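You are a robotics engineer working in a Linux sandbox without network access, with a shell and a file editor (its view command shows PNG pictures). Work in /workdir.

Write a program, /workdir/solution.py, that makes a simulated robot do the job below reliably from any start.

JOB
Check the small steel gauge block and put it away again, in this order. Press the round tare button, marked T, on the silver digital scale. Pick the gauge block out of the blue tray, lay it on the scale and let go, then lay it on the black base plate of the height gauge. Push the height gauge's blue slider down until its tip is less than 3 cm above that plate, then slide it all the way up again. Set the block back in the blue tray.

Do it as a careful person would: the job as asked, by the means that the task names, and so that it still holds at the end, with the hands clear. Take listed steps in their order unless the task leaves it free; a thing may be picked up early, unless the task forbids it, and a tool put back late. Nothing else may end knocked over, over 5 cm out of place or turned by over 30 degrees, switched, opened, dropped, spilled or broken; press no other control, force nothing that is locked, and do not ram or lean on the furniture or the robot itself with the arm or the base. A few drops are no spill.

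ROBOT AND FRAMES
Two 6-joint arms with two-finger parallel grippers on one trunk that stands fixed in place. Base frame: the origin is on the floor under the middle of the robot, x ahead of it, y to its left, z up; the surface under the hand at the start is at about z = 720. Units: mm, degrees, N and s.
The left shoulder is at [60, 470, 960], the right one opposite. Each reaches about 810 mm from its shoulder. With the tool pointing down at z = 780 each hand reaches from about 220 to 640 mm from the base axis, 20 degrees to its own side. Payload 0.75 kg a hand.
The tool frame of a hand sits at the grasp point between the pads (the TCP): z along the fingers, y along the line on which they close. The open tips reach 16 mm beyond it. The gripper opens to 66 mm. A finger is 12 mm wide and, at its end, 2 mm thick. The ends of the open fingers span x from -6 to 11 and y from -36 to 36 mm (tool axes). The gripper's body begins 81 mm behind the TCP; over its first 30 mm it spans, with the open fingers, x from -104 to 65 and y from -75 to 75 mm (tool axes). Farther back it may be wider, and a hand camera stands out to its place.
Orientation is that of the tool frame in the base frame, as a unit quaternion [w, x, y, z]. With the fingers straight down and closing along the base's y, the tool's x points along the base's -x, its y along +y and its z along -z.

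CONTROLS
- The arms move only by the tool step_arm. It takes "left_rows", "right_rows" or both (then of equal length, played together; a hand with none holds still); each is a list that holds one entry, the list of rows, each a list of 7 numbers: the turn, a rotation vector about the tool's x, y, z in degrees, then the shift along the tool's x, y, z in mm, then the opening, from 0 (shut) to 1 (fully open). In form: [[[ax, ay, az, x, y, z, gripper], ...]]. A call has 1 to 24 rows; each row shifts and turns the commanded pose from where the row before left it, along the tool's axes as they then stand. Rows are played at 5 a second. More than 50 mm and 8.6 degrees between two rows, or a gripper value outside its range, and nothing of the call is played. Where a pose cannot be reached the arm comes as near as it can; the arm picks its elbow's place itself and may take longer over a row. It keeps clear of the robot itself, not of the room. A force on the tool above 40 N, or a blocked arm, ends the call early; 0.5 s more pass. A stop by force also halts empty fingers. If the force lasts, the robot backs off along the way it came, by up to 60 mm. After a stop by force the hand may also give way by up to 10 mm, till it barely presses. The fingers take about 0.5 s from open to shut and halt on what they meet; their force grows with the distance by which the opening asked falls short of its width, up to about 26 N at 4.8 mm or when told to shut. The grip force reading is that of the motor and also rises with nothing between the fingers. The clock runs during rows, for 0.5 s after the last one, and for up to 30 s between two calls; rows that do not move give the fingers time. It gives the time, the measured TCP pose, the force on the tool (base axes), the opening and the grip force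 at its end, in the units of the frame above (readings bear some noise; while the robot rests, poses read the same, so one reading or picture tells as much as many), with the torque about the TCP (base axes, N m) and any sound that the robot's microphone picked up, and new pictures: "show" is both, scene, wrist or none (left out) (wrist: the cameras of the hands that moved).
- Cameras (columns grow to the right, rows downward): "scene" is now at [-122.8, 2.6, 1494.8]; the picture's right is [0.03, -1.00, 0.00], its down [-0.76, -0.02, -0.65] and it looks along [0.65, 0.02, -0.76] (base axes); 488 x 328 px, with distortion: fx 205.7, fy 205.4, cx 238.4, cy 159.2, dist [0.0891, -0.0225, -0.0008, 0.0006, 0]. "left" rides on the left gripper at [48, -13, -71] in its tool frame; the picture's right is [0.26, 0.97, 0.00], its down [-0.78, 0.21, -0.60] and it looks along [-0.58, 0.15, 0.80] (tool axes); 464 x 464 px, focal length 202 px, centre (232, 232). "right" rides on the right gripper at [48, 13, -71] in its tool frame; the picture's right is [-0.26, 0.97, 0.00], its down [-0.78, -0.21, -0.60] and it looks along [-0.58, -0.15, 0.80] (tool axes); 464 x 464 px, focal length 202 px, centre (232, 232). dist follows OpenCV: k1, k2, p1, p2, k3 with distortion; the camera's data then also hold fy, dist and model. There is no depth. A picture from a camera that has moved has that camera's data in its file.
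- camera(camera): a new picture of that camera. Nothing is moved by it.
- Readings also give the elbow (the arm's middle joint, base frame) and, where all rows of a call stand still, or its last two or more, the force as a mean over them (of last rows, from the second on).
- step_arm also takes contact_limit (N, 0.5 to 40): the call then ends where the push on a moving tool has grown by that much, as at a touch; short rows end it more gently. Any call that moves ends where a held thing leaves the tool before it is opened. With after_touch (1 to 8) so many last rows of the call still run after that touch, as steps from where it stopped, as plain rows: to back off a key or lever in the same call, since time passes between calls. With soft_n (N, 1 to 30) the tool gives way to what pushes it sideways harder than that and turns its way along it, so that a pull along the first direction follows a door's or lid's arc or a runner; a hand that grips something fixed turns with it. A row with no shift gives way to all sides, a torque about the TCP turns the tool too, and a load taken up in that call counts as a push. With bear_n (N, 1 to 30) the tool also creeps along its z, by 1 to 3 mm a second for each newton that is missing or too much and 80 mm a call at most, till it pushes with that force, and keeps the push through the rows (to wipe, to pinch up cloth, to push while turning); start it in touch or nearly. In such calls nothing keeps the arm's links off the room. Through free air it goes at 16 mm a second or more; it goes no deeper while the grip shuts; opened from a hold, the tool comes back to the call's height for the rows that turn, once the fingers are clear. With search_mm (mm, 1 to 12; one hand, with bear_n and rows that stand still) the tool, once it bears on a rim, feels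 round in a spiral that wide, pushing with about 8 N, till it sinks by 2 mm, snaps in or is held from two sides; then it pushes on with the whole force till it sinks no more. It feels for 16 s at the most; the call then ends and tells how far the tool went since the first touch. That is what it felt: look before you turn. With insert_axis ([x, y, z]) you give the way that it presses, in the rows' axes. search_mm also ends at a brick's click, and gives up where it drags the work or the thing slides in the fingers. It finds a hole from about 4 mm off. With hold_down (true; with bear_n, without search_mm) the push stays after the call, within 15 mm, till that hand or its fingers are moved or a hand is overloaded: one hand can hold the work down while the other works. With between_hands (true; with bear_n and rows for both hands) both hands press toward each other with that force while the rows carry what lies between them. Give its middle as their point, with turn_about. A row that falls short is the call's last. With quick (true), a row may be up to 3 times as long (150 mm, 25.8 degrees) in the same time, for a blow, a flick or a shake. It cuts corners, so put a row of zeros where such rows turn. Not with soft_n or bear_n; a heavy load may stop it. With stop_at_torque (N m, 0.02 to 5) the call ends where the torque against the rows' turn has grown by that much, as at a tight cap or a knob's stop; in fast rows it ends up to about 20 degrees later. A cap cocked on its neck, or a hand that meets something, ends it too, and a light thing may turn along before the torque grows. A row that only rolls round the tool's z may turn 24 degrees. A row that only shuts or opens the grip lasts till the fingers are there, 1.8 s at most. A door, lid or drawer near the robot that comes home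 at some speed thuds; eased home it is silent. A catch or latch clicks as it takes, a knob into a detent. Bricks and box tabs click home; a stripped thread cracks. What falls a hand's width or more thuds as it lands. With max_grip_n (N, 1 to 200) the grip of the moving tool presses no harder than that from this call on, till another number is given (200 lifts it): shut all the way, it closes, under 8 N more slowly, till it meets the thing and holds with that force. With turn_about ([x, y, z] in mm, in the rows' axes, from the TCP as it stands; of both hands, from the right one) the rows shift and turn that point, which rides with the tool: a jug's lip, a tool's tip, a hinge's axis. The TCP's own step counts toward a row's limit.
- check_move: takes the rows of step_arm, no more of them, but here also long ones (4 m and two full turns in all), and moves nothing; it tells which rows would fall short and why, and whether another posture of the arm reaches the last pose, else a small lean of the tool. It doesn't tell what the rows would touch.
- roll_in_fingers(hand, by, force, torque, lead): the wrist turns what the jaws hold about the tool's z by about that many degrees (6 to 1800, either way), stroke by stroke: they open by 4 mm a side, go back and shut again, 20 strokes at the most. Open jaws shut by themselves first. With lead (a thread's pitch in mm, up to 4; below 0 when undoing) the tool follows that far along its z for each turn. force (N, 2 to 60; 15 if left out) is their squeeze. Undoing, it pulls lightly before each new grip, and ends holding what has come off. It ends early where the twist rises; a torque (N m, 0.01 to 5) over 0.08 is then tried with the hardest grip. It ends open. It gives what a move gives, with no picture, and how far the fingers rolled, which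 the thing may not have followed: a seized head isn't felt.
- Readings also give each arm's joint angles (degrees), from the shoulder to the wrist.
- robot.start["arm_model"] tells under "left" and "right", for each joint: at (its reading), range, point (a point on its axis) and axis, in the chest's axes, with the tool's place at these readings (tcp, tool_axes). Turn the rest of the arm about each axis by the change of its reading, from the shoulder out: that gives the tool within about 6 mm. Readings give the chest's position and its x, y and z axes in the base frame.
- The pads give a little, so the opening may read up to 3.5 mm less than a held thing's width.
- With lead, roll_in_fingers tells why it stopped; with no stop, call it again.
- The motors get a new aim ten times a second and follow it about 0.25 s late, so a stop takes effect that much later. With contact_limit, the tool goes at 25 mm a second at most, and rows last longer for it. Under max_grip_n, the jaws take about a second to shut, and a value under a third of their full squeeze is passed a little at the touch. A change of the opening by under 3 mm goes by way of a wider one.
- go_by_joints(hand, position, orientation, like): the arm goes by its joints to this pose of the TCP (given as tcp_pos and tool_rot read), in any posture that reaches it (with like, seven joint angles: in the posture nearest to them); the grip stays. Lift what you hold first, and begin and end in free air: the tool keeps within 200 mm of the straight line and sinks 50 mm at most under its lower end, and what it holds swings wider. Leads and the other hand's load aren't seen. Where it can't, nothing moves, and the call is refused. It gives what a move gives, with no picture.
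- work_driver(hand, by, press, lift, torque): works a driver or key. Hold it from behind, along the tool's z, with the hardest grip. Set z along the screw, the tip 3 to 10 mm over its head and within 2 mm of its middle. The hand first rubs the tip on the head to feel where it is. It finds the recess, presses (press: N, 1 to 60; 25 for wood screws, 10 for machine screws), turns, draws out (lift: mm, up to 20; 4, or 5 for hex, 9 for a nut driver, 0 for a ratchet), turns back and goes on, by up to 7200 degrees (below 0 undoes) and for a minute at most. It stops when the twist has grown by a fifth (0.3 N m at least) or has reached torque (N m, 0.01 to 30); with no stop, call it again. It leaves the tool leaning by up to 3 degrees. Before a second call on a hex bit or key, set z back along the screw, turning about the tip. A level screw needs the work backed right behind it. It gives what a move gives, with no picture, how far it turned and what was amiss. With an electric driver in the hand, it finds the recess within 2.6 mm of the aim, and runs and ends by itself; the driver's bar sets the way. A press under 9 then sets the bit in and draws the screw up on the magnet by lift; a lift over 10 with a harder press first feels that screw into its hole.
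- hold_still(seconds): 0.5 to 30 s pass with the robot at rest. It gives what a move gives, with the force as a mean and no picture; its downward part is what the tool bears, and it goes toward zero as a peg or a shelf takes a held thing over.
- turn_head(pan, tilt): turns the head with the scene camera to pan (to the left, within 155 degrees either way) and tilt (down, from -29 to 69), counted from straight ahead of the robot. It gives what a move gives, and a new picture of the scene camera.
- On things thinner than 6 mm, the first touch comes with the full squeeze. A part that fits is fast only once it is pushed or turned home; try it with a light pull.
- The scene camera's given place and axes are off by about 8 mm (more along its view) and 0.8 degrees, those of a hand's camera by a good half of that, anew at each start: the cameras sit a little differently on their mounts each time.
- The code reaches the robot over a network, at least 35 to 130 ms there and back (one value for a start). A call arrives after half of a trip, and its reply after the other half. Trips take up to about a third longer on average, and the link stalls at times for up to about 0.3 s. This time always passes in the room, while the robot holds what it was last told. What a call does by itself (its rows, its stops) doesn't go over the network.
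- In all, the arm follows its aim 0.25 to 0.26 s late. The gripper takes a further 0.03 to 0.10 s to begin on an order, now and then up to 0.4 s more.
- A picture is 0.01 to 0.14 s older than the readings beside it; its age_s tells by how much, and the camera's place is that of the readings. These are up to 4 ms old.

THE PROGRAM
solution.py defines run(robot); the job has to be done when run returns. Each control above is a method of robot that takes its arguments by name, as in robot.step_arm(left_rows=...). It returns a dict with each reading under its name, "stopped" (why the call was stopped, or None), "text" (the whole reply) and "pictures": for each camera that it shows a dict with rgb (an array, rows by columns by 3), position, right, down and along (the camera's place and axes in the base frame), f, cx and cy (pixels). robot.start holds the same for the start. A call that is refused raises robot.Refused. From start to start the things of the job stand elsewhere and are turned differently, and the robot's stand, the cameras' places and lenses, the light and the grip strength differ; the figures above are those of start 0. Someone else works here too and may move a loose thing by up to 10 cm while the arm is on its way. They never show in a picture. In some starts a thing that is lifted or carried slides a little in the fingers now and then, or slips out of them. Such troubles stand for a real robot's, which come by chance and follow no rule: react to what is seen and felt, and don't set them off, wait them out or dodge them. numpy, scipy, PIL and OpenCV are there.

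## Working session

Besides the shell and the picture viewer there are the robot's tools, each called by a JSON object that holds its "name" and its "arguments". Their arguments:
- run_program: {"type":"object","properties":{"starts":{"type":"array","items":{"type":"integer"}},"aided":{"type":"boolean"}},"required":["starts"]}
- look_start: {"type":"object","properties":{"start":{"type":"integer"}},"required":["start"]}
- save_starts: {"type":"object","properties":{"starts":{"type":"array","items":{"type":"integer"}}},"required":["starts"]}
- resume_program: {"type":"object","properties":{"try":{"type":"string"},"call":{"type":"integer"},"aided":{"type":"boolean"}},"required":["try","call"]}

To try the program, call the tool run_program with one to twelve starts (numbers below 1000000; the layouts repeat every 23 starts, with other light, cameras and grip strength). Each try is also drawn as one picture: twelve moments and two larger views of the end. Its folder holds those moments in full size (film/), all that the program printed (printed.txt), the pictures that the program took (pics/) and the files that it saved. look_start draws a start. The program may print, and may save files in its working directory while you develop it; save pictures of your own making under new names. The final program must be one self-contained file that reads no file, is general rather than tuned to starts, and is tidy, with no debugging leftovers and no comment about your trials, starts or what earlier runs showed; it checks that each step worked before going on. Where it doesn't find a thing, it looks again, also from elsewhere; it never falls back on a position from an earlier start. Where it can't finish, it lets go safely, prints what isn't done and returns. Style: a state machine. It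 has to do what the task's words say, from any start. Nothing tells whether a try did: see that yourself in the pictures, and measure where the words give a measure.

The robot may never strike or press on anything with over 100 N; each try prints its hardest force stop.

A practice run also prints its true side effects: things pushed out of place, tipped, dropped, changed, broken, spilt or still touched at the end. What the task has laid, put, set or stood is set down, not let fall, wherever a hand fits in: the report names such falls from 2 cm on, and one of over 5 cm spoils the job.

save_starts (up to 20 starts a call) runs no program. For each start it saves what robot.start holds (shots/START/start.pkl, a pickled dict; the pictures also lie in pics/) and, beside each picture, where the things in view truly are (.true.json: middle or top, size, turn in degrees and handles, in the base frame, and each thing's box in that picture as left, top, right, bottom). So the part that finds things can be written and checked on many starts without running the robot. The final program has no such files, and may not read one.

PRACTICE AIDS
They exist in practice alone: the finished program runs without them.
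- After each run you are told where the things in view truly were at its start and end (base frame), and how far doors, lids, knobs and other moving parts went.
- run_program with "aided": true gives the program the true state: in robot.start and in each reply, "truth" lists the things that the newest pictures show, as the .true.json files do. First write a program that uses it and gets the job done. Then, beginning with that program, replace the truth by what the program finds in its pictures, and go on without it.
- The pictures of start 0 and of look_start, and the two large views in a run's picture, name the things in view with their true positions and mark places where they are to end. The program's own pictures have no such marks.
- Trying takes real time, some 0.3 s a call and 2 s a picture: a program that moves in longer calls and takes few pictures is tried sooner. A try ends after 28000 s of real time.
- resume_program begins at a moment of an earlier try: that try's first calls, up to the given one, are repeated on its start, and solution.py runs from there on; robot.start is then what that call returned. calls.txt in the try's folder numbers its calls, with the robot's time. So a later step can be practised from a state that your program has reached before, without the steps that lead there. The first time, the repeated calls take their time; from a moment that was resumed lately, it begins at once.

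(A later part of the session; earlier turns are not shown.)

{"name": "run_program", "arguments": {"starts": [0,5,10,14]}}

```text
start 0: the program ran to its end; ended at 153 s after 67 calls; force stops 0; side effects: none; picture: runs/006_start0/film.png
truly, at the start (base frame, mm): digital scale tare button middle [432.0, -85.0, 739.0], slid to -0.0 (shut 0.0, open 2.0); gauge block middle [398.0, 150.0, 728.0], turned -90.0 degrees; digital scale pan top [536.0, -30.0, 738.0], turned -90.0 degrees; height gauge plate top [566.0, 250.0, 760.0], turned -90.0 degrees; gauge slider middle [653.0, 247.0, 908.0], slid to 1.5 (shut 0.0, open 90.0); parts tray top [398.0, 150.0, 724.0], turned 0.0 degrees; parts tray middle [398.0, 150.0, 737.0], turned 0.0 degrees; height gauge middle [593.0, 250.0, 858.0], turned -90.0 degrees; digital scale middle [518.0, -30.0, 729.0], turned -90.0 degrees
truly, at the end (base frame, mm): digital scale tare button middle [432.0, -85.0, 739.0], slid to -0.0 (shut 0.0, open 2.0); gauge block middle [518.0, 13.0, 742.0], turned -138.0 degrees; digital scale pan top [536.0, -30.0, 738.0], turned -90.0 degrees; height gauge plate top [566.0, 250.0, 760.0], turned -90.0 degrees; gauge slider middle [653.0, 247.0, 908.0], slid to 1.5 (shut 0.0, open 90.0); parts tray top [398.0, 150.0, 724.0], turned 0.0 degrees
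truly, parts that move: digital scale tare button slides from 0 (shut) to 2 (open) mm: -0 at the start, -0 to 2 on the way, -0 at the end; gauge slider slides from 0 (shut) to 90 (open) mm: 1.5 at the start, 1.5 to 1.5 on the way, 1.5 at the end
Could not check where the block lies: the block is not where it was laid.
Could not pick up the block: the block was not where it had been.
Could not pick up the block: no hand can get at the block and its next place.
Could not pick up the block: no hand can get at the block and its next place.
Could not pick up the block: no hand can get at the block and its next place.
Could not pick up the block: no hand can get at the block and its next place.
Could not pick up the block: no hand can get at the block and its next place.
Not done: lay the block on the scale; lay the block on the base plate; push the slider down; slide the slider up; set the block back in the tray; take the hands away.

start 5: the program ran to its end; ended at 192 s after 120 calls; force stops 7, the hardest at 50 N; side effects: none; picture: runs/006_start5/film.png
truly, at the start (base frame, mm): digital scale tare button middle [322.0, -371.0, 739.0], slid to -0.0 (shut 0.0, open 2.0); gauge block middle [464.0, -181.0, 728.0], turned -135.0 degrees; digital scale pan top [434.0, -406.0, 738.0], turned -135.0 degrees; height gauge plate top [653.0, -229.0, 760.0], turned -135.0 degrees; gauge slider middle [713.0, -293.0, 908.0], slid to 1.5 (shut 0.0, open 90.0); parts tray top [464.0, -181.0, 724.0], turned -45.0 degrees; milled part middle [735.0, 571.0, 946.0], turned -135.0 degrees; digital scale middle [422.0, -393.0, 729.0], turned -135.0 degrees; milled part middle [819.0, 486.0, 976.0], turned -135.0 degrees
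truly, at the end (base frame, mm): digital scale tare button middle [316.0, -374.0, 739.0], slid to -0.0 (shut 0.0, open 2.0); gauge block middle [464.0, -181.0, 728.0], turned -135.0 degrees; digital scale pan top [429.0, -406.0, 738.0], turned -134.0 degrees; height gauge plate top [653.0, -229.0, 760.0], turned -135.0 degrees; gauge slider middle [713.0, -293.0, 908.0], slid to 1.5 (shut 0.0, open 90.0); parts tray top [464.0, -181.0, 724.0], turned -45.0 degrees; digital scale middle [416.0, -394.0, 729.0], turned -134.0 degrees; aluminium blank middle [475.0, -595.0, 732.0], turned -132.0 degrees; milled part middle [735.0, 571.0, 946.0], turned -135.0 degrees
truly, parts that move: digital scale tare button slides from 0 (shut) to 2 (open) mm: -0 at the start, -0 to 2.1 on the way, -0 at the end; gauge slider slides from 0 (shut) to 90 (open) mm: 1.5 at the start, 1.5 to 1.5 on the way, 1.5 at the end
Could not press the tare button: the right arm was stopped: stopped in row 3 (right hand): the force on the tool passed its limit at 49 N (the readings are from after the stop); the commanded pose is now the measured one.
Could not press the tare button: the right arm was stopped: stopped in row 3 (right hand): the force on the tool passed its limit at 40 N (the readings are from after the stop); the commanded pose is now the measured one.
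Could not press the tare button: the right arm was stopped: stopped in row 3 (right hand): the force on the tool passed its limit at 44 N (the readings are from after the stop); the commanded pose is now the measured one.
Could not press the tare button: the right arm was stopped: stopped in row 3 (right hand): the force on the tool passed its limit at 50 N (the readings are from after the stop); the commanded pose is now the measured one.
Could not press the tare button: the right arm was stopped: stopped in row 3 (right hand): the force on the tool passed its limit at 40 N (the readings are from after the stop); the commanded pose is now the measured one.
Could not press the tare button: the right arm was stopped: stopped in row 3 (right hand): the force on the tool passed its limit at 40 N (the readings are from after the stop); the commanded pose is now the measured one.
Could not press the tare button: the right arm was stopped: stopped in row 3 (right hand): the force on the tool passed its limit at 49 N (the readings are from after the stop); the commanded pose is now the measured one.
Not done: press the tare button; lay the block on the scale; lay the block on the base plate; push the slider down; slide the slider up; set the block back in the tray; take the hands away.

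start 10: the program ran to its end; ended at 322 s after 180 calls; force stops 2, the hardest at 48 N; side effects: none; picture: runs/006_start10/film.png
truly, at the start (base frame, mm): digital scale tare button middle [443.0, 170.0, 739.0], slid to -0.0 (shut 0.0, open 2.0); gauge block middle [253.0, 313.0, 728.0], turned -45.0 degrees; digital scale pan top [478.0, 283.0, 738.0], turned -45.0 degrees; height gauge plate top [301.0, 502.0, 760.0], turned -45.0 degrees; gauge slider middle [365.0, 561.0, 908.0], slid to 1.5 (shut 0.0, open 90.0); parts tray top [253.0, 313.0, 724.0], turned 45.0 degrees; height gauge middle [320.0, 521.0, 858.0], turned -45.0 degrees; parts tray middle [253.0, 313.0, 737.0], turned 45.0 degrees
truly, at the end (base frame, mm): gauge block middle [262.0, 301.0, 728.0], turned -43.0 degrees; digital scale pan top [478.0, 283.0, 738.0], turned -45.0 degrees; height gauge plate top [301.0, 502.0, 760.0], turned -45.0 degrees; gauge slider middle [365.0, 561.0, 909.0], slid to 0.0 (shut 0.0, open 90.0); parts tray top [261.0, 305.0, 724.0], turned 45.0 degrees; height gauge middle [320.0, 521.0, 858.0], turned -45.0 degrees; parts tray middle [261.0, 305.0, 737.0], turned 45.0 degrees; chip brush middle [525.0, 500.0, 728.0], turned -39.0 degrees
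truly, parts that move: digital scale tare button slides from 0 (shut) to 2 (open) mm: -0 at the start, -0 to 2 on the way, -0 at the end; gauge slider slides from 0 (shut) to 90 (open) mm: 1.5 at the start, -0 to 74 on the way, 0 at the end
Could not lay the block down: the left arm was stopped: stopped in row 3 (left hand): the force on the tool passed its limit at 48 N (the readings are from after the stop); the commanded pose is now the measured one.
Could not lay the block down: the left arm was stopped: stopped in row 3 (left hand): the force on the tool passed its limit at 43 N (the readings are from after the stop); the commanded pose is now the measured one.
The job is done.

start 14: the program ran to its end; ended at 479 s after 288 calls; force stops 7, the hardest at 40 N; side effects: none; picture: runs/006_start14/film.png
truly, at the start (base frame, mm): digital scale tare button middle [245.0, -156.0, 739.0], slid to -0.0 (shut 0.0, open 2.0); gauge block middle [387.0, 34.0, 728.0], turned -135.0 degrees; digital scale pan top [358.0, -191.0, 738.0], turned -135.0 degrees; height gauge plate top [577.0, -14.0, 760.0], turned -135.0 degrees; gauge slider middle [636.0, -78.0, 908.0], slid to 1.5 (shut 0.0, open 90.0); parts tray top [387.0, 34.0, 724.0], turned -45.0 degrees; digital scale middle [345.0, -178.0, 729.0], turned -135.0 degrees; parts tray middle [387.0, 34.0, 737.0], turned -45.0 degrees; aluminium blank middle [398.0, -380.0, 732.0], turned -132.0 degrees; chip brush middle [575.0, -238.0, 728.0], turned -129.0 degrees
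truly, at the end (base frame, mm): gauge block middle [551.0, -21.0, 764.0], turned 108.0 degrees; digital scale pan top [357.0, -188.0, 738.0], turned -137.0 degrees; height gauge plate top [577.0, -14.0, 760.0], turned -135.0 degrees; gauge slider middle [636.0, -78.0, 866.0], slid to 43.3 (shut 0.0, open 90.0); parts tray top [388.0, 34.0, 724.0], turned -45.0 degrees; milled part middle [317.0, -546.0, 732.0], turned -139.0 degrees; aluminium blank middle [398.0, -380.0, 732.0], turned -132.0 degrees
truly, parts that move: digital scale tare button slides from 0 (shut) to 2 (open) mm: -0 at the start, -0 to 2 on the way, -0 at the end; gauge slider slides from 0 (shut) to 90 (open) mm: 1.5 at the start, 1.5 to 77.5 on the way, 43.3 at the end
Could not press the tare button: the right arm was stopped: stopped in row 2 (right hand): the force on the tool passed its limit at 40 N (the readings are from after the stop); the commanded pose is now the measured one.
Could not press the tare button: the right arm was stopped: stopped in row 3 (right hand): the force on the tool passed its limit at 40 N (the readings are from after the stop); the commanded pose is now the measured one.
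Could not push the slider down: the slider did not show.
Could not push the slider down: the slider did not show.
Could not push the slider down: the slider did not show.
Could not slide the slider up: the right arm was stopped: stopped in row 3 (right hand): the force on the tool passed its limit at 40 N (the readings are from after the stop); the commanded pose is now the measured one.
Could not slide the slider up: the right arm was stopped: stopped in row 4 (right hand): the force on the tool passed its limit at 40 N (the readings are from after the stop); the commanded pose is now the measured one.
Could not slide the slider up: the slider did not show.
Could not slide the slider up: the right arm was stopped: stopped in row 3 (right hand): the force on the tool passed its limit at 40 N (the readings are from after the stop); the commanded pose is now the measured one.
Could not slide the slider up: the right arm was stopped: stopped in row 4 (right hand): the force on the tool passed its limit at 40 N (the readings are from after the stop); the commanded pose is now the measured one.
Could not slide the slider up: the slider did not show.
Could not slide the slider up: the right arm was stopped: stopped in row 4 (right hand): the force on the tool passed its limit at 40 N (the readings are from after the stop); the commanded pose is now the measured one.
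Not done: slide the slider up; set the block back in the tray; take the hands away.
```

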